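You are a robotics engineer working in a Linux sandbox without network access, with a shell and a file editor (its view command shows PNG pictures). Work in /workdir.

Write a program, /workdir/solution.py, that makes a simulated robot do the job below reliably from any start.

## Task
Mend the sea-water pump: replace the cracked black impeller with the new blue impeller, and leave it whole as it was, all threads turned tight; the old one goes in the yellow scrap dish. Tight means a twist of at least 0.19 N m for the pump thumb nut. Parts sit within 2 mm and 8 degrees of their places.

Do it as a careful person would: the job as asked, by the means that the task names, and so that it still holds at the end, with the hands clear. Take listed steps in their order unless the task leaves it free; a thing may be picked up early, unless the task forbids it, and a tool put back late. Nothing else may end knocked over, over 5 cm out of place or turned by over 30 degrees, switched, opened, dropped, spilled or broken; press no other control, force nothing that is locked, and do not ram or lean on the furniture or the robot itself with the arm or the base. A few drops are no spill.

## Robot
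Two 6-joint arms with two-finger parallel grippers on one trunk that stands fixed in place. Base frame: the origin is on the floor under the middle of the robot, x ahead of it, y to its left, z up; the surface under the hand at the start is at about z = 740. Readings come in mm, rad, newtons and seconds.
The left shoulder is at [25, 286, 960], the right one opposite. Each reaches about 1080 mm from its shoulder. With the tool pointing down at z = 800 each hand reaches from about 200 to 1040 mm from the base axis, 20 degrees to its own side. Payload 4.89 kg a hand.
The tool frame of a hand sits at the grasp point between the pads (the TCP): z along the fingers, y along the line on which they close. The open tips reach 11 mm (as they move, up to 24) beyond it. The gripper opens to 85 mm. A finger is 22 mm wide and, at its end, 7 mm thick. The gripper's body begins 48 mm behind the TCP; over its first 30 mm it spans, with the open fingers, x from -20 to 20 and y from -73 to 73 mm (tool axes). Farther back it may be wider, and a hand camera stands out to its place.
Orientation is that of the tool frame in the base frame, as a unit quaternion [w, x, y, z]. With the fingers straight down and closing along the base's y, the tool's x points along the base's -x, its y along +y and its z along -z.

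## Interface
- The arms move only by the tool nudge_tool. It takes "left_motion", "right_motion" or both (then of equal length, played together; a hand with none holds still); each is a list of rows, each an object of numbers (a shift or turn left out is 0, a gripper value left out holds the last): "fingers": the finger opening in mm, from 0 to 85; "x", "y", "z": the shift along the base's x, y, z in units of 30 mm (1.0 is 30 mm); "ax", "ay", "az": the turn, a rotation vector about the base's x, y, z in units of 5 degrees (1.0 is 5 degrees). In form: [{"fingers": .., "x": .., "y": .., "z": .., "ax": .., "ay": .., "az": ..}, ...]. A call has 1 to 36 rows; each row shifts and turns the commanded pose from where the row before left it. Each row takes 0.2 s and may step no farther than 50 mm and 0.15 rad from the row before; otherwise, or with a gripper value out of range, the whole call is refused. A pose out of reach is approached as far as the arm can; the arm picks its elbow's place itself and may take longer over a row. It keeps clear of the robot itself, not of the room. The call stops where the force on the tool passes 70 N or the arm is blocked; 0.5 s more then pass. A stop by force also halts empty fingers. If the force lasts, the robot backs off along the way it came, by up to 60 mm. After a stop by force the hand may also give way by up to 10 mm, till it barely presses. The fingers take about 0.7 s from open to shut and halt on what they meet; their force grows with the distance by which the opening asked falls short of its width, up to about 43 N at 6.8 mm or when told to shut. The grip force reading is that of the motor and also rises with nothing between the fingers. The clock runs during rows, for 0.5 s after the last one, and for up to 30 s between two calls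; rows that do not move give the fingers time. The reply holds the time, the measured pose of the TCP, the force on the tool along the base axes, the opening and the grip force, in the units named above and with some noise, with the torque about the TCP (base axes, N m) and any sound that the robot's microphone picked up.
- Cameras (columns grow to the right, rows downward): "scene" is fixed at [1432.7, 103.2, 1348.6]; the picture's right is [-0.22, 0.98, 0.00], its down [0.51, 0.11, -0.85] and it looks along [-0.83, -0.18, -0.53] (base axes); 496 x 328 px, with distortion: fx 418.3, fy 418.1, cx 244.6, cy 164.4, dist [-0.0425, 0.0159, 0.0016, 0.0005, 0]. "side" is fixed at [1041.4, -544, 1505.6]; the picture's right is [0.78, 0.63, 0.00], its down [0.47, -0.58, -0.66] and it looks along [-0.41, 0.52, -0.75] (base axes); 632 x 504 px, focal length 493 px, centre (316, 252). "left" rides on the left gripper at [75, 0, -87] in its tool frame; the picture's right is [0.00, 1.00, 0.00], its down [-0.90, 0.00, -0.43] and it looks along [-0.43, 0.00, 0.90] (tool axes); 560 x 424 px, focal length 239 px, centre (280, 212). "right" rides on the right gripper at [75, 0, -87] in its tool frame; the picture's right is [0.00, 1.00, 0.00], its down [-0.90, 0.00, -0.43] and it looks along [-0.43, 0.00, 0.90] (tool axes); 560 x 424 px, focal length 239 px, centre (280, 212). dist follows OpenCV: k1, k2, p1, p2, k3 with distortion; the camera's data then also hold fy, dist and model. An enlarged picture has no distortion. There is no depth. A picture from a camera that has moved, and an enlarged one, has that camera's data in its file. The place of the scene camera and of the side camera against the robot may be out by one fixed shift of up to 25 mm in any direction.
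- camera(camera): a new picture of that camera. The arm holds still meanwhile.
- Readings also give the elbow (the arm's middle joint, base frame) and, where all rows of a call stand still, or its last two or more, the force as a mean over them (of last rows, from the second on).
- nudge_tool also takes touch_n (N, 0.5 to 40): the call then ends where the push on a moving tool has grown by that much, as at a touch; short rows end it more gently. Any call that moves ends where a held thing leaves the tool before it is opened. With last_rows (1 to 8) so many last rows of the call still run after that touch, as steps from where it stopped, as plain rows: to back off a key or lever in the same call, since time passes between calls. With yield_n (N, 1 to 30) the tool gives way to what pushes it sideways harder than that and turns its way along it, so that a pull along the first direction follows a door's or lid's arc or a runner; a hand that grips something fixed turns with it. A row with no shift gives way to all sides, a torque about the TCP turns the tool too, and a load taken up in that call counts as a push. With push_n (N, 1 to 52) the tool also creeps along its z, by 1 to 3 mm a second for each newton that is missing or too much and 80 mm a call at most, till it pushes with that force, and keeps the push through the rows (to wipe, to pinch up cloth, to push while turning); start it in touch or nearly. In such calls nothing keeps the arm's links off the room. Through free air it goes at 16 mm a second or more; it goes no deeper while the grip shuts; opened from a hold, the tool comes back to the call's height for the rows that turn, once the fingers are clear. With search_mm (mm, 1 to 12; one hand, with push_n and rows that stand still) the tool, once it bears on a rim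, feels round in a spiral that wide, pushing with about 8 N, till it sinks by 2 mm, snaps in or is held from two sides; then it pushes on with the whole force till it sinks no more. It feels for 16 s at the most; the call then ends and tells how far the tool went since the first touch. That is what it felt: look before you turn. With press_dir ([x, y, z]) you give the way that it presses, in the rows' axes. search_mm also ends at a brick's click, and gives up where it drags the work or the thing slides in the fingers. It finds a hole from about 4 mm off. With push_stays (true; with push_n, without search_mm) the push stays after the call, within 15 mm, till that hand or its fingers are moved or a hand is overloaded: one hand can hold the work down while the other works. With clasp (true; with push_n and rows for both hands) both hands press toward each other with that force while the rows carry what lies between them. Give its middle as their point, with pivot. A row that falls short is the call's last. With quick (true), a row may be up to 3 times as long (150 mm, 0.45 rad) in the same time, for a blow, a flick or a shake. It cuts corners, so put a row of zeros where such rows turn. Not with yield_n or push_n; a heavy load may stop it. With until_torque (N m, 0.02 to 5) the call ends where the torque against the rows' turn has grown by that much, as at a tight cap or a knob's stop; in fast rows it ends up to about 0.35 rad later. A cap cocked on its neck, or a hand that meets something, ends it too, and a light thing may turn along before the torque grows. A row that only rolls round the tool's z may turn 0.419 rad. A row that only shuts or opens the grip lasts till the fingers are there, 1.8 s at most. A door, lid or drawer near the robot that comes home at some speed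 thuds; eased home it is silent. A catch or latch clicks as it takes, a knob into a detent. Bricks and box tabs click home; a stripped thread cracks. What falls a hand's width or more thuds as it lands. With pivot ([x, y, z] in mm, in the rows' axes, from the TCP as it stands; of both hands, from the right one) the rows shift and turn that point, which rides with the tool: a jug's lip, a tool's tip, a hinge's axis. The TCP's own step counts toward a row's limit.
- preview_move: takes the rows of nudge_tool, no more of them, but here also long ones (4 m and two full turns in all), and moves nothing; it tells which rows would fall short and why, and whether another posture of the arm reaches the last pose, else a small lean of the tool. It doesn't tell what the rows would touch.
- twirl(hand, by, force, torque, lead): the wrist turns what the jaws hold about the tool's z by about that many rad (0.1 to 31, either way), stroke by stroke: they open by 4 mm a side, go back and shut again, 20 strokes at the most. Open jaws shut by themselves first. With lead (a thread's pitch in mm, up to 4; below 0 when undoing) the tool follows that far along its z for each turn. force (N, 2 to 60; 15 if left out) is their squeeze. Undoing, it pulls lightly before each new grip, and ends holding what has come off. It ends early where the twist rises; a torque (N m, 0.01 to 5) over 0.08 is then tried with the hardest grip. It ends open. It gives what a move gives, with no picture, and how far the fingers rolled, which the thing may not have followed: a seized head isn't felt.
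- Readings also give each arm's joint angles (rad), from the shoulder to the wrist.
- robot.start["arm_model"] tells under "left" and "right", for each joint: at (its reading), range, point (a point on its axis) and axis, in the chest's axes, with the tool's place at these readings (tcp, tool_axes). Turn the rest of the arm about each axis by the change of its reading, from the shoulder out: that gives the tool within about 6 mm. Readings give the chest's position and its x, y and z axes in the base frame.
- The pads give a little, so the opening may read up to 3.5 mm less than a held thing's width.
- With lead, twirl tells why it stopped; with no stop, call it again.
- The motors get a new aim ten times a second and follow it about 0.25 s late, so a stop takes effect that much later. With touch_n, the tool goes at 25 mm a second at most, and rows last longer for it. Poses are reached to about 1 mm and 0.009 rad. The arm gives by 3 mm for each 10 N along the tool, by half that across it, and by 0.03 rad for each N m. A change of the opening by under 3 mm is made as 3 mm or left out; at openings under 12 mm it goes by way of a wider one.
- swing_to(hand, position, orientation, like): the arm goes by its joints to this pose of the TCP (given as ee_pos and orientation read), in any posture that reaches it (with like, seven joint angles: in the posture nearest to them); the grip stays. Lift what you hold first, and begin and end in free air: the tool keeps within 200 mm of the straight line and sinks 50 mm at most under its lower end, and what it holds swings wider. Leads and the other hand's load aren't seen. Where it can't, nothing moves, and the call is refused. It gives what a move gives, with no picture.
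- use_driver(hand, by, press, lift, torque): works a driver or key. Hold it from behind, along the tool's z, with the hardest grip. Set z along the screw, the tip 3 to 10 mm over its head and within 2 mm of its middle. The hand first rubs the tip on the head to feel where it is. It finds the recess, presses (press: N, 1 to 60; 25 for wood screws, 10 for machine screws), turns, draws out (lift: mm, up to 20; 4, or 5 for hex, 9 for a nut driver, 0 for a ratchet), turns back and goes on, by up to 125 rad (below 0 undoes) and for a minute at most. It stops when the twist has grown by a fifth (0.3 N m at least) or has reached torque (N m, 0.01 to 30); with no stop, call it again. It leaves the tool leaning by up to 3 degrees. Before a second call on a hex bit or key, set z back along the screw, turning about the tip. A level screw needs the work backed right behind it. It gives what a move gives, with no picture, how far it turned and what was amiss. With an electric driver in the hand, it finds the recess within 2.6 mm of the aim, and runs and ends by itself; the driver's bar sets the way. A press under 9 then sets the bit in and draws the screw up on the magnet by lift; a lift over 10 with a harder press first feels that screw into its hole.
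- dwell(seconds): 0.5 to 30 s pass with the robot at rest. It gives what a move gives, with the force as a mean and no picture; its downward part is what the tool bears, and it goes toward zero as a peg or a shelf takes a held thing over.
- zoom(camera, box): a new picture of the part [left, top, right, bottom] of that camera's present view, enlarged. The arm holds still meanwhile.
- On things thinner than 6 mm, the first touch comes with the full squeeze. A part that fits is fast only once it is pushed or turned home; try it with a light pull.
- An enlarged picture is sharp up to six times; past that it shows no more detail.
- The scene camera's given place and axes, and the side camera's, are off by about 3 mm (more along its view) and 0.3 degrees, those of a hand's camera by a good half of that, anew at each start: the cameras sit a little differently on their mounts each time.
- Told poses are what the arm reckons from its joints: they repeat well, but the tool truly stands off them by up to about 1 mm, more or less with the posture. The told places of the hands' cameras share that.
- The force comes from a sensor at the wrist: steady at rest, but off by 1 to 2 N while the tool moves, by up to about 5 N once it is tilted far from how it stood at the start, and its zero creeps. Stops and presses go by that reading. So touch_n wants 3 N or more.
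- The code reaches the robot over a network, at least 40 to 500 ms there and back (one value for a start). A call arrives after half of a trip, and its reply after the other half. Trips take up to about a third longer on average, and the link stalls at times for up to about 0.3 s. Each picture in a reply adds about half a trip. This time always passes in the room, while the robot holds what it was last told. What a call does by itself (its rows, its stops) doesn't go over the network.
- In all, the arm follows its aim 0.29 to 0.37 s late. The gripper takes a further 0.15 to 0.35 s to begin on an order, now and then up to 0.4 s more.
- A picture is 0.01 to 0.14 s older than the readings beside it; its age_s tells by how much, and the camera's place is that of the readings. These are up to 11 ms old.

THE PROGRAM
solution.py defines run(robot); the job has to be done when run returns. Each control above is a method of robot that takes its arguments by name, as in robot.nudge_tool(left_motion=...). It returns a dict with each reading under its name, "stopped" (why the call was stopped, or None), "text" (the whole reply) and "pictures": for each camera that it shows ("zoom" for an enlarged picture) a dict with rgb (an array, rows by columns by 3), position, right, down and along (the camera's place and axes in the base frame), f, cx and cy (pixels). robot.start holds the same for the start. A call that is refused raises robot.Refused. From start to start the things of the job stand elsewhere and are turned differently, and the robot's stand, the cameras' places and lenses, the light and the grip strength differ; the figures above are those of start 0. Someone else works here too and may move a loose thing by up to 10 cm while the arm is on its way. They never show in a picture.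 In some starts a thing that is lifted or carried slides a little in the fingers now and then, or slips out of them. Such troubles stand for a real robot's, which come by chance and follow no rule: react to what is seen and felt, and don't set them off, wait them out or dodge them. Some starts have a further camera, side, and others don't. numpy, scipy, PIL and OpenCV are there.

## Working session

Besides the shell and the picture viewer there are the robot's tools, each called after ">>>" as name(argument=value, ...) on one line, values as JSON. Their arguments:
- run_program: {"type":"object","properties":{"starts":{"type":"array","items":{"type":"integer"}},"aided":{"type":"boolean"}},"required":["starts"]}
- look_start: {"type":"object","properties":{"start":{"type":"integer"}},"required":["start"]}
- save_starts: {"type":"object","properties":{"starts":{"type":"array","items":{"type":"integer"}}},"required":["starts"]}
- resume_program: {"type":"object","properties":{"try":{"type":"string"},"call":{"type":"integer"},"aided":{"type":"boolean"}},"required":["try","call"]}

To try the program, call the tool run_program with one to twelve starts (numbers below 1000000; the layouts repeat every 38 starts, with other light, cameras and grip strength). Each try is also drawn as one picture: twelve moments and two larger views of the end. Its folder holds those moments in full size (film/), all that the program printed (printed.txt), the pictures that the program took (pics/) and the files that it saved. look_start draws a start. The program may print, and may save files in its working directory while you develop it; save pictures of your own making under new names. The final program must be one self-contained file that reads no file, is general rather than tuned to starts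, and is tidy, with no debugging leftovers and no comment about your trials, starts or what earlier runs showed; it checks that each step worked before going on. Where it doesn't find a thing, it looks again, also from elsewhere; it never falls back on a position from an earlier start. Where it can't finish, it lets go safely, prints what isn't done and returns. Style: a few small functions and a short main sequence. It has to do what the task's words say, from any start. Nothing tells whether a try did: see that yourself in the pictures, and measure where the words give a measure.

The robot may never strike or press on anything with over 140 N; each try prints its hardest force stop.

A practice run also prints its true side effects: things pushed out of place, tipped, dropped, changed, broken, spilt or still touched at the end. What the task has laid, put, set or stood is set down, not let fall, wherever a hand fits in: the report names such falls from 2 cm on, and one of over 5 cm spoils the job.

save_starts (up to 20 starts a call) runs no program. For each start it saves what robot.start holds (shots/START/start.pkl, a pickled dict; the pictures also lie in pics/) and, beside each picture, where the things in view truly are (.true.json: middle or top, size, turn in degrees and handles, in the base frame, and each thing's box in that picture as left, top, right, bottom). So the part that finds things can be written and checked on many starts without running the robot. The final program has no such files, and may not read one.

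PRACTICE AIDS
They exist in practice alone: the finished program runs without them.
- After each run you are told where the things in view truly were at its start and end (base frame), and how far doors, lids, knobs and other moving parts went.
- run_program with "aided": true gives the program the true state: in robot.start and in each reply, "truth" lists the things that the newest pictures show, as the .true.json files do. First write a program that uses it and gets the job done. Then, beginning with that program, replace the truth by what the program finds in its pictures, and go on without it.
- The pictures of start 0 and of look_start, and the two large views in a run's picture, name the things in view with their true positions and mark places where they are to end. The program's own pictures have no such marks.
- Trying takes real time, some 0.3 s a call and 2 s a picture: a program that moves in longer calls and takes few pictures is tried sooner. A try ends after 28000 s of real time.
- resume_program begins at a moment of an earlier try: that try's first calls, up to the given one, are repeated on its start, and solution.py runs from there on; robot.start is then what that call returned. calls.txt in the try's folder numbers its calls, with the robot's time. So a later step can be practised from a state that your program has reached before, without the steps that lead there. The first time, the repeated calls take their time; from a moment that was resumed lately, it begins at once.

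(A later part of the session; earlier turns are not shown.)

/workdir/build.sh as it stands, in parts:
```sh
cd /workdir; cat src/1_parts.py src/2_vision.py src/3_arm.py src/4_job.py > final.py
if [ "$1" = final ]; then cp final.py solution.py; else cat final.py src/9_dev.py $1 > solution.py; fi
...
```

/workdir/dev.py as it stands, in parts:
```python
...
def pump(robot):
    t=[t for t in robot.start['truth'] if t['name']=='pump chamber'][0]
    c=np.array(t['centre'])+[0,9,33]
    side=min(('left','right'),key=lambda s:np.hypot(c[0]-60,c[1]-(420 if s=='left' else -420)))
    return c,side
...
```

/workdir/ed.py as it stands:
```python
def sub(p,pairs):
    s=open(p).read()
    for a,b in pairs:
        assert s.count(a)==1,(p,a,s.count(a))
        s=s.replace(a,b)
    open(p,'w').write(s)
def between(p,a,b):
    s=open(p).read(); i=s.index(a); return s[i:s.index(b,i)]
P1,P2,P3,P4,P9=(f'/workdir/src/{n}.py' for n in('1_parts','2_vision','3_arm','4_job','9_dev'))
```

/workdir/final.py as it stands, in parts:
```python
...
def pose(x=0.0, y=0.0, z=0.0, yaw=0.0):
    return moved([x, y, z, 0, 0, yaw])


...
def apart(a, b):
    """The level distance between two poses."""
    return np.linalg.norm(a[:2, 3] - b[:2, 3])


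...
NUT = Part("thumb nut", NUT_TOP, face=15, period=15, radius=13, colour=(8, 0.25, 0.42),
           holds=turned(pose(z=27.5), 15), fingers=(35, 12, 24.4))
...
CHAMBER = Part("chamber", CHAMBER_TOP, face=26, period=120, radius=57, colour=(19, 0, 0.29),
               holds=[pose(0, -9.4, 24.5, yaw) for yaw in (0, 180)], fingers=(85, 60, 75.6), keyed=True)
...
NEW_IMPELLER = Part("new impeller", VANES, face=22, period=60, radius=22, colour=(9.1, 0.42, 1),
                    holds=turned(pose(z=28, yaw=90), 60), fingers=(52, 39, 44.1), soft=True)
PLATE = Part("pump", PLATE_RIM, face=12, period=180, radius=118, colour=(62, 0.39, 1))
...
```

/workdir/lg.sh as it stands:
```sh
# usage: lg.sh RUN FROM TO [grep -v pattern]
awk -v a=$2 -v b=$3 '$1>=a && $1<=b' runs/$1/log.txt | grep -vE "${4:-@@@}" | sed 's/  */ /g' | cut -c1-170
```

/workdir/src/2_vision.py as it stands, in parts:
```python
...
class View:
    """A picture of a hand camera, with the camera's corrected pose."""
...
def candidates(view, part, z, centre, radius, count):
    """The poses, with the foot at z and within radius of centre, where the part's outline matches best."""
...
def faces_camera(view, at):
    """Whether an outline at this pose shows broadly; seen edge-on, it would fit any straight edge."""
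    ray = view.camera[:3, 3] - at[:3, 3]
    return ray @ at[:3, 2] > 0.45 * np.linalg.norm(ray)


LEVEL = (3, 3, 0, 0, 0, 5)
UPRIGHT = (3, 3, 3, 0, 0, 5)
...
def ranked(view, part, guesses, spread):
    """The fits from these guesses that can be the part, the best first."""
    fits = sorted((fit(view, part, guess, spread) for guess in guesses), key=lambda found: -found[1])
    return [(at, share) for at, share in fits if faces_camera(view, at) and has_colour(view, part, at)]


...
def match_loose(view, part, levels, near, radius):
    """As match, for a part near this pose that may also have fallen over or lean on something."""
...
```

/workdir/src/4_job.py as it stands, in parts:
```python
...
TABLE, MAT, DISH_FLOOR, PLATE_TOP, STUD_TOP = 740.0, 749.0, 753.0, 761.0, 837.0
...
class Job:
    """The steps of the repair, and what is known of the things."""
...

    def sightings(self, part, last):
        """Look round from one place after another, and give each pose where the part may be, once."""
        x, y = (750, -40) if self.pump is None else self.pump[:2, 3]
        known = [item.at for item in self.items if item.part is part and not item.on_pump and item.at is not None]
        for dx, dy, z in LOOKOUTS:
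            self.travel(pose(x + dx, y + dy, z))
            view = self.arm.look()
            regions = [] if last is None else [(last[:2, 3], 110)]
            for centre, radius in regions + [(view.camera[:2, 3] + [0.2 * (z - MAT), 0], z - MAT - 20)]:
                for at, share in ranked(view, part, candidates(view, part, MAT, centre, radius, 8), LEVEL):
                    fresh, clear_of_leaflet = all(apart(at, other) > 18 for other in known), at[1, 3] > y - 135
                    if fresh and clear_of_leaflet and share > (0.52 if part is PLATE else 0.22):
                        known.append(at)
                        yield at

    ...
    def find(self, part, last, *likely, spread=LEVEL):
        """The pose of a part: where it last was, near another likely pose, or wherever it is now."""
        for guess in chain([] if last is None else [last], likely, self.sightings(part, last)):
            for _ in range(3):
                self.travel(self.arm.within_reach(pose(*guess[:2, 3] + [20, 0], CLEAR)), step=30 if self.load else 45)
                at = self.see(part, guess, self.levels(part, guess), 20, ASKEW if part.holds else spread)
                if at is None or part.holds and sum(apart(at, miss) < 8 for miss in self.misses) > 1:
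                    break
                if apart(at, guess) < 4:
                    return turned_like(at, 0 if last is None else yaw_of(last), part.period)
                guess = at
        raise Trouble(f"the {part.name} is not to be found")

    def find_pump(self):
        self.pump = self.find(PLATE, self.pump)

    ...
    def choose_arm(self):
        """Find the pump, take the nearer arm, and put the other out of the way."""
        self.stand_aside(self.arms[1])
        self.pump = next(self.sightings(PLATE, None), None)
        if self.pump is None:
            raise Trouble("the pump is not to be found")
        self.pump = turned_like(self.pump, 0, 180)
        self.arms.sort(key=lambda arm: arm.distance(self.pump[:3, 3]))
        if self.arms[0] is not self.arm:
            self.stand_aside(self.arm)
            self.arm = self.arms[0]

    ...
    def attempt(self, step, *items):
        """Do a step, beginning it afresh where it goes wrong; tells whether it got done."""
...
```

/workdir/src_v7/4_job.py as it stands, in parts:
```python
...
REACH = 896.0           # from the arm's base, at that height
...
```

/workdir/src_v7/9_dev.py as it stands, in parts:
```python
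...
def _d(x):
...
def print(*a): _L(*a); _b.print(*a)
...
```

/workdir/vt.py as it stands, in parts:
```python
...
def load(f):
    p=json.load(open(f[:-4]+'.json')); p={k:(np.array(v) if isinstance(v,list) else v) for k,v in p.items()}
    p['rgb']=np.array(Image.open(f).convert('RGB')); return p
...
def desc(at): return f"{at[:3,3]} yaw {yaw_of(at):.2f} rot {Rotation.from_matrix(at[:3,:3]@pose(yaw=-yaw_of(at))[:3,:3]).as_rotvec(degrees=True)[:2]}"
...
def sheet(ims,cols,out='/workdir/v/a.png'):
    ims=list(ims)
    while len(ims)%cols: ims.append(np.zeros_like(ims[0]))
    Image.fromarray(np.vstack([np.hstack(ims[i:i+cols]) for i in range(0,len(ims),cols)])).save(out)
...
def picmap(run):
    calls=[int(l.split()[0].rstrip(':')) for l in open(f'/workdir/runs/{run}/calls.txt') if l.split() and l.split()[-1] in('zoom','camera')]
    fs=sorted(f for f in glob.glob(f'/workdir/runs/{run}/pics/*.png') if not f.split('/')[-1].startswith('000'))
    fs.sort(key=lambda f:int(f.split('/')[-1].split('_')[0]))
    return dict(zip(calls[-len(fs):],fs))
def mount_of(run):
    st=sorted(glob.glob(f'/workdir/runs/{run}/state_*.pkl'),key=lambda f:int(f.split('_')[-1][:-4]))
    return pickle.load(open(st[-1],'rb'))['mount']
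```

```bash
cd /workdir && cat > k6.py <<'E'
"""share of the pump's plate in the first picture from afar"""
from vt import *
out=[]
for r in sorted(glob.glob('runs/038_*')+glob.glob('runs/04[2456]_*')):
    f=sorted(x for x in glob.glob(r+'/pics/*_right.png') if not x.split('/')[-1].startswith('000'))[0]
    view=View(load(f),np.eye(4)); z=1030
    R=ranked(view,PLATE,candidates(view,PLATE,749.,view.camera[:2,3]+[0.2*(z-749),0],z-749-20,8),LEVEL)
    best=R[0]; others=[s for at,s in R if apart(at,best[0])>18]
    out.append((round(best[1],2),round(max(others+[0]),2)))
print(sorted(out))
E
python3 k6.py
```

```text
Traceback (most recent call last):
  File "/workdir/k6.py", line 8, in <module>
    best=R[0]; others=[s for at,s in R if apart(at,best[0])>18]
         ~^^^
IndexError: list index out of range
```

```bash
cd /workdir && sed -i 's/> 0.45 \* np.linalg.norm(ray)/> 0.3 * np.linalg.norm(ray)/' src/2_vision.py && python3 - <<'E'
from vt import *
for run,n,part,lv,c in (('035_start20',444,NEW_IMPELLER,[761.],(891.34,-27.56)),('043_start20',550,CHAMBER,[761.],(797.86,-29.26)),('046_start226',387,NUT,[826.,837.],(793.83,15.96)),('046_start226',389,NUT,[826.,837.],(764.71,18.25)),('046_start226',405,NUT,[826.,837.],(793.97,15.6)),('045_start213',98,NUT,[749.],(679.46,-18.8)),('045_start213',100,NUT,[749.],(684.5,-27.51)),('045_start213',110,NUT,[749.],(684.43,-28.27))):
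    pm=picmap(run); 
    if n not in pm: n-=min(pm)-1 if False else 0
    try: view=View(load(pm[n]),mount_of(run))
    except KeyError: print(run,n,'no picture',sorted(pm)[:3],sorted(pm)[-3:]); continue
    at,s=match_loose(view,part,lv,pose(*c,lv[0]),20)
    if at is None: print(run,n,None); continue
    ray=view.camera[:3,3]-at[:3,3]
    print(run,n,part.name,desc(at),round(s,2),'seen at',np.degrees(np.arccos(ray@at[:3,2]/np.linalg.norm(ray))).round())
E
sed -i 's/    best=R\[0\];/    if not R: print("none",f,view.camera[:3,3]); continue\n    best=R[0];/' k6.py; python3 k6.py
```

```text
035_start20 444 new impeller [903.09 -11.99 761.  ] yaw -0.27 rot [ 0. -0.] 0.09 seen at 30.0
043_start20 550 chamber [802.33  -5.56 798.7 ] yaw 126.52 rot [ 40.02 -46.67] 0.75 seen at 43.0
046_start226 387 thumb nut [780.54  22.86 837.9 ] yaw 171.56 rot [144.66  -8.04] 0.22 seen at 114.0
046_start226 389 thumb nut [779.76  15.34 838.26] yaw -106.10 rot [ 37.7  -89.19] 0.22 seen at 65.0
046_start226 405 thumb nut [780.18  22.66 837.  ] yaw 6.79 rot [-0. -0.] 0.18 seen at 17.0
045_start213 98 thumb nut [685.97 -27.33 762.7 ] yaw 16.79 rot [-1.14 55.65] 0.2 seen at 71.0
045_start213 100 thumb nut [694.9  -15.09 761.2 ] yaw 92.10 rot [-66.49  68.82] 0.18 seen at 106.0
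045_start213 110 thumb nut [694.71 -14.13 761.33] yaw 90.40 rot [-65.6  71.2] 0.16 seen at 107.0
none runs/038_start32/pics/005_right.png [ 545.7   -9.3 1116.7]
none runs/042_start141/pics/005_right.png [ 543.5   -9.6 1117.2]
none runs/042_start146/pics/004_right.png [ 545.2  -10.2 1117.8]
none runs/044_start202/pics/005_right.png [ 545.7   -9.6 1116.9]
none runs/044_start209/pics/005_right.png [ 546.1  -10.4 1117.6]
none runs/045_start217/pics/005_right.png [ 544.4  -11.6 1118.5]
none runs/046_start222/pics/005_right.png [ 544.1   -9.5 1117.5]
none runs/046_start240/pics/005_right.png [ 544.2   -9.7 1117. ]
none runs/046_start247/pics/004_right.png [ 545.4  -10.7 1116.7]
none runs/046_start255/pics/005_right.png [ 544.5   -8.6 1116.8]
[(0.48, 0), (0.52, 0.39), (0.53, 0), (0.58, 0), (0.58, 0.32), (0.58, 0.38), (0.58, 0.39), (0.62, 0.38), (0.63, 0.44), (0.66, 0.36), (0.66, 0.51), (0.66, 0.53), (0.69, 0.47), (0.7, 0.42), (0.7, 0.49), (0.71, 0.4), (0.71, 0.49), (0.71, 0.49), (0.72, 0), (0.72, 0.43), (0.72, 0.65), (0.73, 0.61), (0.74, 0), (0.74, 0.45), (0.74, 0.51), (0.74, 0.53), (0.75, 0), (0.75, 0.61), (0.76, 0.49), (0.76, 0.52), (0.76, 0.62), (0.77, 0.5), (0.77, 0.53), (0.77, 0.63), (0.78, 0), (0.78, 0.47), (0.78, 0.63), (0.79, 0.45), (0.79, 0.46), (0.8, 0.53), (0.81, 0.75), (0.83, 0.52), (0.83, 0.54), (0.84, 0), (0.85, 0.52)]
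```

```bash
cd /workdir && for r in 038_start32 042_start141 042_start146 045_start217 046_start222 046_start240 046_start247 046_start255; do echo $r $(grep -m1 "< choose_arm" $r/log.txt runs/$r/log.txt 2>/dev/null | sed 's/.*txt://'); done; sh lg.sh 045_start217 3 20 | cut -c1-100; python3 - <<'E'
from vt import *
fs=sorted(glob.glob('runs/045_start217/pics/0[01]*_right.png'))+sorted(glob.glob('runs/045_start217/pics/02*_right.png'))[:1]
print(fs)
ims=[cv2.resize(load(f)['rgb'],(373,283)) for f in fs[1:9]]
ims.append(cv2.resize(load('runs/038_start32/pics/005_right.png')['rgb'],(373,283)))
pm=picmap('035_start20'); ims.append(cv2.resize(load(pm[444])['rgb'],(373,283)))
sheet(ims,4)
E
```

```text
038_start32 18 26.0 < choose_arm None
042_start141 18 30.9 < choose_arm None
042_start146 17 32.4 < choose_arm None
045_start217 18 27.7 < choose_arm None
046_start222 18 30.1 < choose_arm None
046_start240 18 27.8 < choose_arm None
046_start247 17 26.8 < choose_arm None
046_start255 18 24.6 < choose_arm None
 3 6.6 . r 8 [85] [620.0, -10.8, 1031.2] y0.0 F[-0.6, 0.0, 0.4] T-0.02 w85.2 g0.1 e[0.0,-0.8,1.2] s4
 5 10.3 . r 4 [85] [460.0, -39.3, 1030.6] y0.0 F[-0.6, -0.3, 0.1] T-0.01 w85.2 g0.0 e[0.0,0.7,0.6] s
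 7 14.1 . r 5 [85] [619.6, 29.7, 920.6] y0.0 F[-0.6, 0.4, 0.2] T-0.01 w85.2 g0.0 e[-0.4,-0.3,0.6] s4
 9 16.3 . r 2 [85] [619.7, -39.8, 921.1] y-0.0 F[-0.3, -0.5, -0.1] T-0.02 w85.2 g0.1 e[-0.3,0.2,1.1]
 11 19.0 . r 3 [85] [709.7, 50.5, 920.2] y-0.0 F[-0.8, -0.3, -0.1] T-0.01 w85.2 g0.0 e[-0.3,0.5,0.2]
 13 22.0 . r 5 [85] [489.0, 30.0, 921.0] y0.0 F[0.0, 0.2, 0.1] T-0.01 w85.2 g0.2 e[-1.0,0.0,1.0] s44
 15 24.5 . r 2 [85] [489.5, -39.9, 920.5] y-0.0 F[-0.4, 0.8, 0.3] T-0.02 w85.2 g0.0 e[-0.5,0.1,0.5] 
 17 27.7 . r 6 [85] [729.8, -40.2, 961.1] y0.0 F[0.2, -0.3, 0.1] T0.0 w85.2 g0.0 e[-0.2,-0.2,1.1] s4
 18 27.7 < choose_arm None 
 18 27.7 > attempt calibrate
 18 27.7 > calibrate
 18 27.7 > find pump <888.5 -95.9 749.0 y-0.1>
 19 31.1 . r 5 [85] [908.0, -95.9, 890.9] y-0.0 F[-1.0, -0.2, -0.2] T0.0 w85.2 g0.0 e[-0.5,-0.0,0.9]
 20 31.1 match pump r 20 (<894.0 -96.8 749.0 y-0.0> 0.48) 0.5s
['runs/045_start217/pics/000_right.png', 'runs/045_start217/pics/005_right.png', 'runs/045_start217/pics/007_right.png', 'runs/045_start217/pics/010_right.png', 'runs/045_start217/pics/012_right.png', 'runs/045_start217/pics/014_right.png', 'runs/045_start217/pics/017_right.png', 'runs/045_start217/pics/020_right.png']
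```

View /workdir/v/a.png

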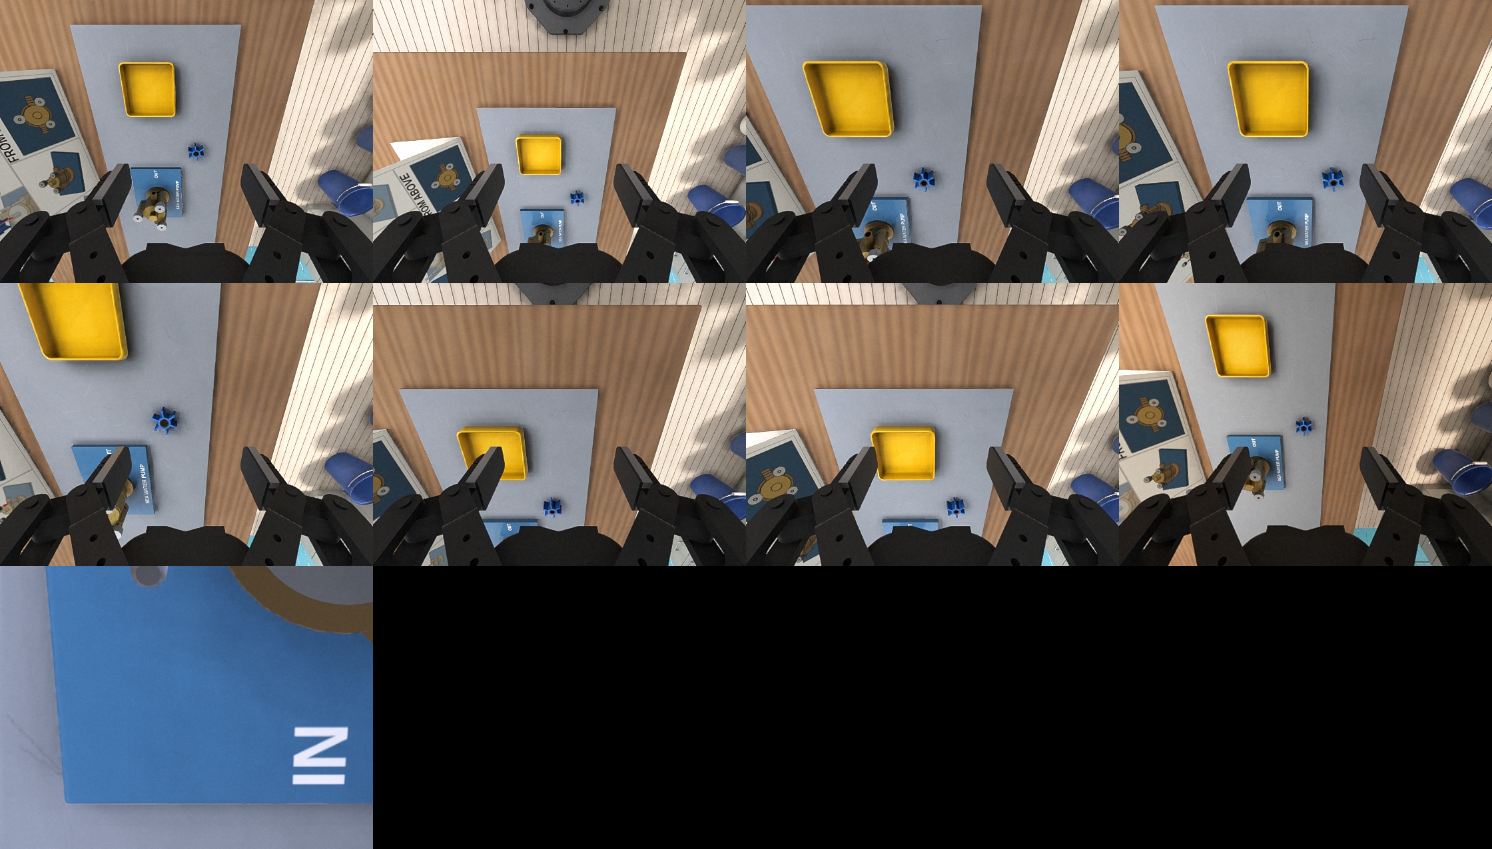

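```bash
cd /workdir && python3 - <<'E'
from ed import *
sub('src/4_job.py',[('''x, y = (750, -40) if self.pump is None else self.pump[:2, 3]''','''x, y = (REACH - 30, -40) if self.pump is None else self.pump[:2, 3]''')])
E
cat > x10.py <<'E'
_rk=ranked
def _run(robot):
    global ranked
    j=Job(robot); _S['job']=j; seen=[]
    def rk(view,part,g,sp):
        r=_rk(view,part,g,sp); part is PLATE and seen.append(round(r[0][1],2) if r else 0); return r
    ranked=rk
    ok=j.attempt(j.choose_arm); far=j.pump; a=list(seen); seen.clear(); ok=ok and j.attempt(j.calibrate); j.find_pump()
    _b.print('RES',ok,j.arm.side,'far',a,'near',seen,_d(far),_d(j.pump))
E
sh build.sh x10.py
```

```text
1029 final.py
```

>>> run_program(starts=[0,1,2,3,4,5,7,8,12,19,27,32])

```text
start 0: the program ran to its end; ended at 23 s after 14 calls; force stops 0; side effects: none; picture: runs/047_start0/film.png
truly, at the start (base frame, mm): new blue impeller middle [637.0, 30.0, 760.0], turned 3.0 degrees; pump chamber middle [795.0, -104.0, 808.0], turned 180.0 degrees; pump cover middle [795.0, -104.0, 830.0], turned 180.0 degrees; pump thumb nut middle [795.0, -134.0, 833.0], turned 180.0 degrees; pump thumb nut middle [829.0, -76.0, 833.0], turned 180.0 degrees; pump thumb nut middle [761.0, -76.0, 833.0], turned 180.0 degrees; yellow scrap dish inside top [495.0, -90.0, 753.0], turned 180.0 degrees; pump leaflet middle [833.0, -377.0, 873.0], turned 179.0 degrees; yellow scrap dish middle [495.0, -90.0, 761.0], turned 180.0 degrees; pump pedestal middle [795.0, -95.0, 793.0], turned 180.0 degrees
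truly, at the end (base frame, mm): new blue impeller middle [637.0, 30.0, 760.0], turned 3.0 degrees; pump chamber middle [795.0, -104.0, 808.0], turned 180.0 degrees; pump cover middle [795.0, -104.0, 830.0], turned 180.0 degrees; pump thumb nut middle [795.0, -134.0, 833.0], turned 180.0 degrees; pump thumb nut middle [829.0, -76.0, 833.0], turned 180.0 degrees; pump thumb nut middle [761.0, -76.0, 833.0], turned 180.0 degrees; yellow scrap dish inside top [495.0, -90.0, 753.0], turned 180.0 degrees; pump pedestal middle [795.0, -95.0, 793.0], turned 180.0 degrees; pump kit board middle [795.0, -70.0, 744.0], turned 180.0 degrees; pump leaflet middle [833.0, -377.0, 873.0], turned 179.0 degrees; yellow scrap dish middle [495.0, -90.0, 761.0], turned 180.0 degrees
RES True right far [0.58] near [0.83, 0.82] <793.6 -95.2 749.0 y0.2> <795.4 -94.3 749.0 y-0.0>

start 1: the program ran to its end; ended at 29 s after 16 calls; force stops 0; side effects: none; picture: runs/047_start1/film.png
truly, at the start (base frame, mm): new blue impeller middle [608.0, 174.0, 760.0], turned -136.0 degrees; pump chamber middle [795.0, 46.0, 808.0], turned 180.0 degrees; pump cover middle [795.0, 46.0, 830.0], turned 180.0 degrees; pump thumb nut middle [795.0, 16.0, 833.0], turned 180.0 degrees; pump thumb nut middle [829.0, 74.0, 833.0], turned 180.0 degrees; pump thumb nut middle [761.0, 74.0, 833.0], turned 180.0 degrees; yellow scrap dish inside top [495.0, 60.0, 753.0], turned 180.0 degrees; pump leaflet middle [760.0, -224.0, 873.0], turned -175.0 degrees
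truly, at the end (base frame, mm): new blue impeller middle [608.0, 174.0, 760.0], turned -136.0 degrees; pump chamber middle [795.0, 46.0, 808.0], turned 180.0 degrees; pump cover middle [795.0, 46.0, 830.0], turned 180.0 degrees; pump thumb nut middle [795.0, 16.0, 833.0], turned 180.0 degrees; pump thumb nut middle [829.0, 74.0, 833.0], turned 180.0 degrees; pump thumb nut middle [761.0, 74.0, 833.0], turned 180.0 degrees; yellow scrap dish inside top [495.0, 60.0, 753.0], turned 180.0 degrees; pump pedestal middle [795.0, 55.0, 793.0], turned 180.0 degrees; pump kit board middle [795.0, 80.0, 744.0], turned 180.0 degrees; pump leaflet middle [760.0, -224.0, 873.0], turned -175.0 degrees; yellow scrap dish middle [495.0, 60.0, 761.0], turned 180.0 degrees
RES True left far [0.65] near [0.85, 0.84] <794.5 55.5 749.0 y0.3> <795.6 55.8 749.0 y0.2>

start 2: the program ran to its end; ended at 20 s after 14 calls; force stops 0; side effects: none; picture: runs/047_start2/film.png
truly, at the start (base frame, mm): new blue impeller middle [697.0, 56.0, 760.0], turned -175.0 degrees; pump chamber middle [845.0, -104.0, 808.0], turned 180.0 degrees; pump cover middle [845.0, -104.0, 830.0], turned 180.0 degrees; pump thumb nut middle [845.0, -134.0, 833.0], turned 180.0 degrees; pump thumb nut middle [879.0, -76.0, 833.0], turned 180.0 degrees; pump thumb nut middle [811.0, -76.0, 833.0], turned 180.0 degrees; yellow scrap dish inside top [545.0, -90.0, 753.0], turned 180.0 degrees; yellow scrap dish middle [545.0, -90.0, 761.0], turned 180.0 degrees; pump leaflet middle [780.0, -374.0, 873.0], turned 178.0 degrees
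truly, at the end (base frame, mm): new blue impeller middle [697.0, 56.0, 760.0], turned -175.0 degrees; pump chamber middle [845.0, -104.0, 808.0], turned 180.0 degrees; pump cover middle [845.0, -104.0, 830.0], turned 180.0 degrees; pump thumb nut middle [845.0, -134.0, 833.0], turned 180.0 degrees; pump thumb nut middle [879.0, -76.0, 833.0], turned 180.0 degrees; pump thumb nut middle [811.0, -76.0, 833.0], turned 180.0 degrees; yellow scrap dish inside top [545.0, -90.0, 753.0], turned 180.0 degrees; pump pedestal middle [845.0, -95.0, 793.0], turned 180.0 degrees; pump kit board middle [845.0, -70.0, 744.0], turned 180.0 degrees; pump leaflet middle [780.0, -374.0, 873.0], turned 178.0 degrees; yellow scrap dish middle [545.0, -90.0, 761.0], turned 180.0 degrees
RES True right far [0.69] near [0.82, 0.83] <841.5 -95.2 749.0 y0.5> <845.0 -96.3 749.0 y-0.0>

start 3: the program ran to its end; ended at 18 s after 14 calls; force stops 0; side effects: none; picture: runs/047_start3/film.png
truly, at the start (base frame, mm): new blue impeller middle [642.0, 16.0, 760.0], turned 49.0 degrees; pump chamber middle [795.0, -54.0, 808.0], turned 180.0 degrees; pump cover middle [795.0, -54.0, 830.0], turned 180.0 degrees; pump thumb nut middle [795.0, -84.0, 833.0], turned 180.0 degrees; pump thumb nut middle [829.0, -26.0, 833.0], turned 180.0 degrees; pump thumb nut middle [761.0, -26.0, 833.0], turned 180.0 degrees; yellow scrap dish inside top [495.0, -40.0, 753.0], turned 180.0 degrees; pump leaflet middle [762.0, -314.0, 873.0], turned -178.0 degrees; pump pedestal middle [795.0, -45.0, 793.0], turned 180.0 degrees; yellow scrap dish middle [495.0, -40.0, 761.0], turned 180.0 degrees; pump kit board middle [795.0, -20.0, 744.0], turned 180.0 degrees
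truly, at the end (base frame, mm): new blue impeller middle [642.0, 16.0, 760.0], turned 49.0 degrees; pump chamber middle [795.0, -54.0, 808.0], turned 180.0 degrees; pump cover middle [795.0, -54.0, 830.0], turned 180.0 degrees; pump thumb nut middle [795.0, -84.0, 833.0], turned 180.0 degrees; pump thumb nut middle [829.0, -26.0, 833.0], turned 180.0 degrees; pump thumb nut middle [761.0, -26.0, 833.0], turned 180.0 degrees; yellow scrap dish inside top [495.0, -40.0, 753.0], turned 180.0 degrees; pump pedestal middle [795.0, -45.0, 793.0], turned 180.0 degrees; pump kit board middle [795.0, -20.0, 744.0], turned 180.0 degrees; pump leaflet middle [762.0, -314.0, 873.0], turned -178.0 degrees; yellow scrap dish middle [495.0, -40.0, 761.0], turned 180.0 degrees
RES True right far [0.88] near [0.86, 0.8] <792.5 -47.8 749.0 y-0.2> <795.8 -46.3 749.0 y-0.3>

start 4: the program ran to its end; ended at 29 s after 16 calls; force stops 0; side effects: none; picture: runs/047_start4/film.png
truly, at the start (base frame, mm): new blue impeller middle [648.0, 172.0, 760.0], turned 134.0 degrees; pump chamber middle [795.0, 46.0, 808.0], turned 180.0 degrees; pump cover middle [795.0, 46.0, 830.0], turned 180.0 degrees; pump thumb nut middle [795.0, 16.0, 833.0], turned 180.0 degrees; pump thumb nut middle [829.0, 74.0, 833.0], turned 180.0 degrees; pump thumb nut middle [761.0, 74.0, 833.0], turned 180.0 degrees; yellow scrap dish inside top [495.0, 60.0, 753.0], turned 180.0 degrees; pump leaflet middle [753.0, -221.0, 873.0], turned -180.0 degrees; yellow scrap dish middle [495.0, 60.0, 761.0], turned 180.0 degrees; pump pedestal middle [795.0, 55.0, 793.0], turned 180.0 degrees
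truly, at the end (base frame, mm): new blue impeller middle [648.0, 172.0, 760.0], turned 134.0 degrees; pump chamber middle [795.0, 46.0, 808.0], turned 180.0 degrees; pump cover middle [795.0, 46.0, 830.0], turned 180.0 degrees; pump thumb nut middle [795.0, 16.0, 833.0], turned 180.0 degrees; pump thumb nut middle [829.0, 74.0, 833.0], turned 180.0 degrees; pump thumb nut middle [761.0, 74.0, 833.0], turned 180.0 degrees; yellow scrap dish inside top [495.0, 60.0, 753.0], turned 180.0 degrees; pump pedestal middle [795.0, 55.0, 793.0], turned 180.0 degrees; pump kit board middle [795.0, 80.0, 744.0], turned 180.0 degrees; pump leaflet middle [753.0, -221.0, 873.0], turned -180.0 degrees; yellow scrap dish middle [495.0, 60.0, 761.0], turned 180.0 degrees
RES True left far [0.9] near [0.87, 0.87] <793.7 53.4 749.0 y-0.0> <795.0 56.0 749.0 y0.0>

start 5: the program ran to its end; ended at 23 s after 15 calls; force stops 0; side effects: none; picture: runs/047_start5/film.png
truly, at the start (base frame, mm): new blue impeller middle [701.0, 66.0, 760.0], turned -169.0 degrees; pump chamber middle [845.0, -4.0, 808.0], turned 180.0 degrees; pump cover middle [845.0, -4.0, 830.0], turned 180.0 degrees; pump thumb nut middle [845.0, -34.0, 833.0], turned 180.0 degrees; pump thumb nut middle [879.0, 24.0, 833.0], turned 180.0 degrees; pump thumb nut middle [811.0, 24.0, 833.0], turned 180.0 degrees; yellow scrap dish inside top [545.0, 10.0, 753.0], turned 180.0 degrees; yellow scrap dish middle [545.0, 10.0, 761.0], turned 180.0 degrees
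truly, at the end (base frame, mm): new blue impeller middle [701.0, 66.0, 760.0], turned -169.0 degrees; pump chamber middle [845.0, -4.0, 808.0], turned 180.0 degrees; pump cover middle [845.0, -4.0, 830.0], turned 180.0 degrees; pump thumb nut middle [845.0, -34.0, 833.0], turned 180.0 degrees; pump thumb nut middle [879.0, 24.0, 833.0], turned 180.0 degrees; pump thumb nut middle [811.0, 24.0, 833.0], turned 180.0 degrees; yellow scrap dish inside top [545.0, 10.0, 753.0], turned 180.0 degrees; pump pedestal middle [845.0, 5.0, 793.0], turned 180.0 degrees; pump kit board middle [845.0, 30.0, 744.0], turned 180.0 degrees; pump leaflet middle [871.0, -274.0, 873.0], turned -177.0 degrees; yellow scrap dish middle [545.0, 10.0, 761.0], turned 180.0 degrees
RES True left far [0.83] near [0.81, 0.81] <841.2 6.5 749.0 y-0.1> <843.9 6.4 749.0 y-0.1>

start 7: the program ran to its end; ended at 20 s after 14 calls; force stops 0; side effects: none; picture: runs/047_start7/film.png
truly, at the start (base frame, mm): new blue impeller middle [627.0, -48.0, 760.0], turned -76.0 degrees; pump chamber middle [795.0, -154.0, 808.0], turned 180.0 degrees; pump cover middle [795.0, -154.0, 830.0], turned 180.0 degrees; pump thumb nut middle [795.0, -184.0, 833.0], turned 180.0 degrees; pump thumb nut middle [829.0, -126.0, 833.0], turned 180.0 degrees; pump thumb nut middle [761.0, -126.0, 833.0], turned 180.0 degrees; yellow scrap dish inside top [495.0, -140.0, 753.0], turned 180.0 degrees; pump leaflet middle [821.0, -417.0, 873.0], turned -176.0 degrees; yellow scrap dish middle [495.0, -140.0, 761.0], turned 180.0 degrees; pump pedestal middle [795.0, -145.0, 793.0], turned 180.0 degrees; pump kit board middle [795.0, -120.0, 744.0], turned 180.0 degrees
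truly, at the end (base frame, mm): new blue impeller middle [627.0, -48.0, 760.0], turned -76.0 degrees; pump chamber middle [795.0, -154.0, 808.0], turned 180.0 degrees; pump cover middle [795.0, -154.0, 830.0], turned 180.0 degrees; pump thumb nut middle [795.0, -184.0, 833.0], turned 180.0 degrees; pump thumb nut middle [829.0, -126.0, 833.0], turned 180.0 degrees; pump thumb nut middle [761.0, -126.0, 833.0], turned 180.0 degrees; yellow scrap dish inside top [495.0, -140.0, 753.0], turned 180.0 degrees; pump pedestal middle [795.0, -145.0, 793.0], turned 180.0 degrees; pump kit board middle [795.0, -120.0, 744.0], turned 180.0 degrees; pump leaflet middle [821.0, -417.0, 873.0], turned -176.0 degrees; yellow scrap dish middle [495.0, -140.0, 761.0], turned 180.0 degrees
RES True right far [0.73] near [0.87, 0.86] <792.9 -146.1 749.0 y0.0> <795.4 -145.3 749.0 y0.0>

start 8: the program ran to its end; ended at 29 s after 16 calls; force stops 0; side effects: none; picture: runs/047_start8/film.png
truly, at the start (base frame, mm): new blue impeller middle [678.0, 110.0, 760.0], turned 165.0 degrees; pump chamber middle [845.0, 46.0, 808.0], turned 180.0 degrees; pump cover middle [845.0, 46.0, 830.0], turned 180.0 degrees; pump thumb nut middle [845.0, 16.0, 833.0], turned 180.0 degrees; pump thumb nut middle [879.0, 74.0, 833.0], turned 180.0 degrees; pump thumb nut middle [811.0, 74.0, 833.0], turned 180.0 degrees; yellow scrap dish inside top [545.0, 60.0, 753.0], turned 180.0 degrees; pump leaflet middle [731.0, -229.0, 873.0], turned -174.0 degrees; yellow scrap dish middle [545.0, 60.0, 761.0], turned 180.0 degrees
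truly, at the end (base frame, mm): new blue impeller middle [678.0, 110.0, 760.0], turned 165.0 degrees; pump chamber middle [845.0, 46.0, 808.0], turned 180.0 degrees; pump cover middle [845.0, 46.0, 830.0], turned 180.0 degrees; pump thumb nut middle [845.0, 16.0, 833.0], turned 180.0 degrees; pump thumb nut middle [879.0, 74.0, 833.0], turned 180.0 degrees; pump thumb nut middle [811.0, 74.0, 833.0], turned 180.0 degrees; yellow scrap dish inside top [545.0, 60.0, 753.0], turned 180.0 degrees; pump pedestal middle [845.0, 55.0, 793.0], turned 180.0 degrees; pump kit board middle [845.0, 80.0, 744.0], turned 180.0 degrees; pump leaflet middle [731.0, -229.0, 873.0], turned -174.0 degrees; yellow scrap dish middle [545.0, 60.0, 761.0], turned 180.0 degrees
RES True left far [0.83] near [0.86, 0.86] <844.1 54.7 749.0 y-0.1> <843.8 53.6 749.0 y0.0>

start 12: the program ran to its end; ended at 18 s after 14 calls; force stops 0; side effects: none; picture: runs/047_start12/film.png
truly, at the start (base frame, mm): new blue impeller middle [741.0, 81.0, 760.0], turned -25.0 degrees; pump chamber middle [895.0, -104.0, 808.0], turned 180.0 degrees; pump cover middle [895.0, -104.0, 830.0], turned 180.0 degrees; pump thumb nut middle [895.0, -134.0, 833.0], turned 180.0 degrees; pump thumb nut middle [929.0, -76.0, 833.0], turned 180.0 degrees; pump thumb nut middle [861.0, -76.0, 833.0], turned 180.0 degrees; yellow scrap dish inside top [595.0, -90.0, 753.0], turned 180.0 degrees; yellow scrap dish middle [595.0, -90.0, 761.0], turned 180.0 degrees; pump leaflet middle [835.0, -374.0, 873.0], turned -176.0 degrees
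truly, at the end (base frame, mm): new blue impeller middle [741.0, 81.0, 760.0], turned -25.0 degrees; pump chamber middle [895.0, -104.0, 808.0], turned 180.0 degrees; pump cover middle [895.0, -104.0, 830.0], turned 180.0 degrees; pump thumb nut middle [895.0, -134.0, 833.0], turned 180.0 degrees; pump thumb nut middle [929.0, -76.0, 833.0], turned 180.0 degrees; pump thumb nut middle [861.0, -76.0, 833.0], turned 180.0 degrees; yellow scrap dish inside top [595.0, -90.0, 753.0], turned 180.0 degrees; pump pedestal middle [895.0, -95.0, 793.0], turned 180.0 degrees; pump kit board middle [895.0, -70.0, 744.0], turned 180.0 degrees; pump leaflet middle [835.0, -374.0, 873.0], turned -176.0 degrees; yellow scrap dish middle [595.0, -90.0, 761.0], turned 180.0 degrees
RES True right far [0.64] near [0.83, 0.84] <895.9 -96.2 749.0 y-0.1> <894.9 -95.7 749.0 y-0.0>

start 19: the program ran to its end; ended at 19 s after 14 calls; force stops 0; side effects: none; picture: runs/047_start19/film.png
truly, at the start (base frame, mm): new blue impeller middle [711.0, -23.0, 760.0], turned 75.0 degrees; pump chamber middle [895.0, -154.0, 808.0], turned 180.0 degrees; pump cover middle [895.0, -154.0, 830.0], turned -180.0 degrees; pump thumb nut middle [895.0, -184.0, 833.0], turned -180.0 degrees; pump thumb nut middle [929.0, -126.0, 833.0], turned -180.0 degrees; pump thumb nut middle [861.0, -126.0, 833.0], turned -180.0 degrees; yellow scrap dish inside top [595.0, -140.0, 753.0], turned -180.0 degrees; yellow scrap dish middle [595.0, -140.0, 761.0], turned -180.0 degrees; pump leaflet middle [856.0, -421.0, 873.0], turned 176.0 degrees
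truly, at the end (base frame, mm): new blue impeller middle [711.0, -23.0, 760.0], turned 75.0 degrees; pump chamber middle [895.0, -154.0, 808.0], turned 180.0 degrees; pump cover middle [895.0, -154.0, 830.0], turned -180.0 degrees; pump thumb nut middle [895.0, -184.0, 833.0], turned -180.0 degrees; pump thumb nut middle [929.0, -126.0, 833.0], turned -180.0 degrees; pump thumb nut middle [861.0, -126.0, 833.0], turned -180.0 degrees; yellow scrap dish inside top [595.0, -140.0, 753.0], turned -180.0 degrees; pump pedestal middle [895.0, -145.0, 793.0], turned -180.0 degrees; pump kit board middle [895.0, -120.0, 744.0], turned -180.0 degrees; pump leaflet middle [856.0, -421.0, 873.0], turned 176.0 degrees; yellow scrap dish middle [595.0, -140.0, 761.0], turned -180.0 degrees
RES True right far [0.68] near [0.82, 0.85] <896.8 -145.7 749.0 y0.1> <895.1 -145.6 749.0 y0.1>

start 27: the program ran to its end; ended at 29 s after 15 calls; force stops 0; side effects: none; picture: runs/047_start27/film.png
truly, at the start (base frame, mm): new blue impeller middle [747.0, 14.0, 760.0], turned -112.0 degrees; pump chamber middle [895.0, -104.0, 808.0], turned 180.0 degrees; pump cover middle [895.0, -104.0, 830.0], turned 180.0 degrees; pump thumb nut middle [895.0, -134.0, 833.0], turned 180.0 degrees; pump thumb nut middle [929.0, -76.0, 833.0], turned 180.0 degrees; pump thumb nut middle [861.0, -76.0, 833.0], turned 180.0 degrees; yellow scrap dish inside top [595.0, -90.0, 753.0], turned 180.0 degrees; pump leaflet middle [769.0, -371.0, 873.0], turned -175.0 degrees; yellow scrap dish middle [595.0, -90.0, 761.0], turned 180.0 degrees
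truly, at the end (base frame, mm): new blue impeller middle [747.0, 14.0, 760.0], turned -112.0 degrees; pump chamber middle [895.0, -104.0, 808.0], turned 180.0 degrees; pump cover middle [895.0, -104.0, 830.0], turned 180.0 degrees; pump thumb nut middle [895.0, -134.0, 833.0], turned 180.0 degrees; pump thumb nut middle [929.0, -76.0, 833.0], turned 180.0 degrees; pump thumb nut middle [861.0, -76.0, 833.0], turned 180.0 degrees; yellow scrap dish inside top [595.0, -90.0, 753.0], turned 180.0 degrees; pump pedestal middle [895.0, -95.0, 793.0], turned 180.0 degrees; pump kit board middle [895.0, -70.0, 744.0], turned 180.0 degrees; pump leaflet middle [769.0, -371.0, 873.0], turned -175.0 degrees; yellow scrap dish middle [595.0, -90.0, 761.0], turned 180.0 degrees
RES True right far [0.65] near [0.84, 0.84, 0.85] <891.0 -94.4 749.0 y-0.1> <894.0 -95.3 749.0 y-0.1>

start 32: the program ran to its end; ended at 20 s after 14 calls; force stops 0; side effects: none; picture: runs/047_start32/film.png
truly, at the start (base frame, mm): new blue impeller middle [722.0, -14.0, 760.0], turned 123.0 degrees; pump chamber middle [845.0, -154.0, 808.0], turned 180.0 degrees; pump cover middle [845.0, -154.0, 830.0], turned 180.0 degrees; pump thumb nut middle [845.0, -184.0, 833.0], turned 180.0 degrees; pump thumb nut middle [879.0, -126.0, 833.0], turned 180.0 degrees; pump thumb nut middle [811.0, -126.0, 833.0], turned 180.0 degrees; yellow scrap dish inside top [545.0, -140.0, 753.0], turned 180.0 degrees; pump leaflet middle [799.0, -413.0, 873.0], turned 178.0 degrees; yellow scrap dish middle [545.0, -140.0, 761.0], turned 180.0 degrees
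truly, at the end (base frame, mm): new blue impeller middle [722.0, -14.0, 760.0], turned 123.0 degrees; pump chamber middle [845.0, -154.0, 808.0], turned 180.0 degrees; pump cover middle [845.0, -154.0, 830.0], turned 180.0 degrees; pump thumb nut middle [845.0, -184.0, 833.0], turned 180.0 degrees; pump thumb nut middle [879.0, -126.0, 833.0], turned 180.0 degrees; pump thumb nut middle [811.0, -126.0, 833.0], turned 180.0 degrees; yellow scrap dish inside top [545.0, -140.0, 753.0], turned 180.0 degrees; pump pedestal middle [845.0, -145.0, 793.0], turned 180.0 degrees; pump kit board middle [845.0, -120.0, 744.0], turned 180.0 degrees; pump leaflet middle [799.0, -413.0, 873.0], turned 178.0 degrees; yellow scrap dish middle [545.0, -140.0, 761.0], turned 180.0 degrees
RES True right far [0.7] near [0.83, 0.86] <842.2 -143.5 749.0 y-0.1> <844.9 -144.3 749.0 y-0.0>
```

```bash
cd /workdir && python3 - <<'E'
from ed import *
sub('src/4_job.py',[('''    def sightings(self, part, last):''','''    def sightings(self, part, last, spread):'''),
('''candidates(view, part, MAT, centre, radius, 8), LEVEL):''','''candidates(view, part, MAT, centre, radius, 8), spread):'''),
('''likely, self.sightings(part, last)):''','''likely, self.sightings(part, last, spread)):'''),
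('''next(self.sightings(PLATE, None), None)''','''next(self.sightings(PLATE, None, UPRIGHT), None)''')])
E
cat > k6.py <<'E'
from vt import *
out=[]
for r in sorted(glob.glob('runs/047_*')):
    f=sorted(x for x in glob.glob(r+'/pics/*_right.png') if not x.split('/')[-1].startswith('000'))[0]
    view=View(load(f),np.eye(4)); z=1030
    R=ranked(view,PLATE,candidates(view,PLATE,749.,view.camera[:2,3]+[0.2*(z-749),0],z-749-20,8),UPRIGHT)
    best=R[0]; others=[s for at,s in R if apart(at,best[0])>18]
    print(r,desc(best[0]),round(best[1],2),round(max(others+[0]),2))
E
python3 k6.py; awk 'length>120' src/[1-4]*.py; sh build.sh
```

```text
runs/047_start0 [793.03 -93.93 753.23] yaw 0.13 rot [ 0. -0.] 0.81 0.41
runs/047_start1 [794.15  54.35 755.5 ] yaw -0.02 rot [-0. -0.] 0.93 0.53
runs/047_start12 [897.21 -97.05 745.87] yaw 0.07 rot [0. 0.] 0.68 0.36
runs/047_start19 [ 896.68 -145.64  749.25] yaw 0.08 rot [-0.  0.] 0.69 0
runs/047_start2 [840.69 -94.15 752.04] yaw 0.22 rot [ 0. -0.] 0.75 0.44
runs/047_start27 [888.96 -87.52 754.27] yaw 179.64 rot [-0.  0.] 0.67 0.42
runs/047_start3 [792.21 -47.68 749.93] yaw -0.21 rot [0. 0.] 0.89 0.41
runs/047_start32 [ 842.45 -143.78  748.01] yaw 179.91 rot [ 0. -0.] 0.69 0.44
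runs/047_start4 [793.55  53.18 750.06] yaw -0.02 rot [-0. -0.] 0.9 0.48
runs/047_start5 [840.97   6.44 749.96] yaw -0.12 rot [-0. -0.] 0.93 0.68
runs/047_start7 [ 792.69 -144.81  751.91] yaw 0.03 rot [ 0. -0.] 0.87 0.51
runs/047_start8 [843.13  54.24 752.01] yaw -0.08 rot [0. 0.] 0.86 0.52
1029 final.py
```

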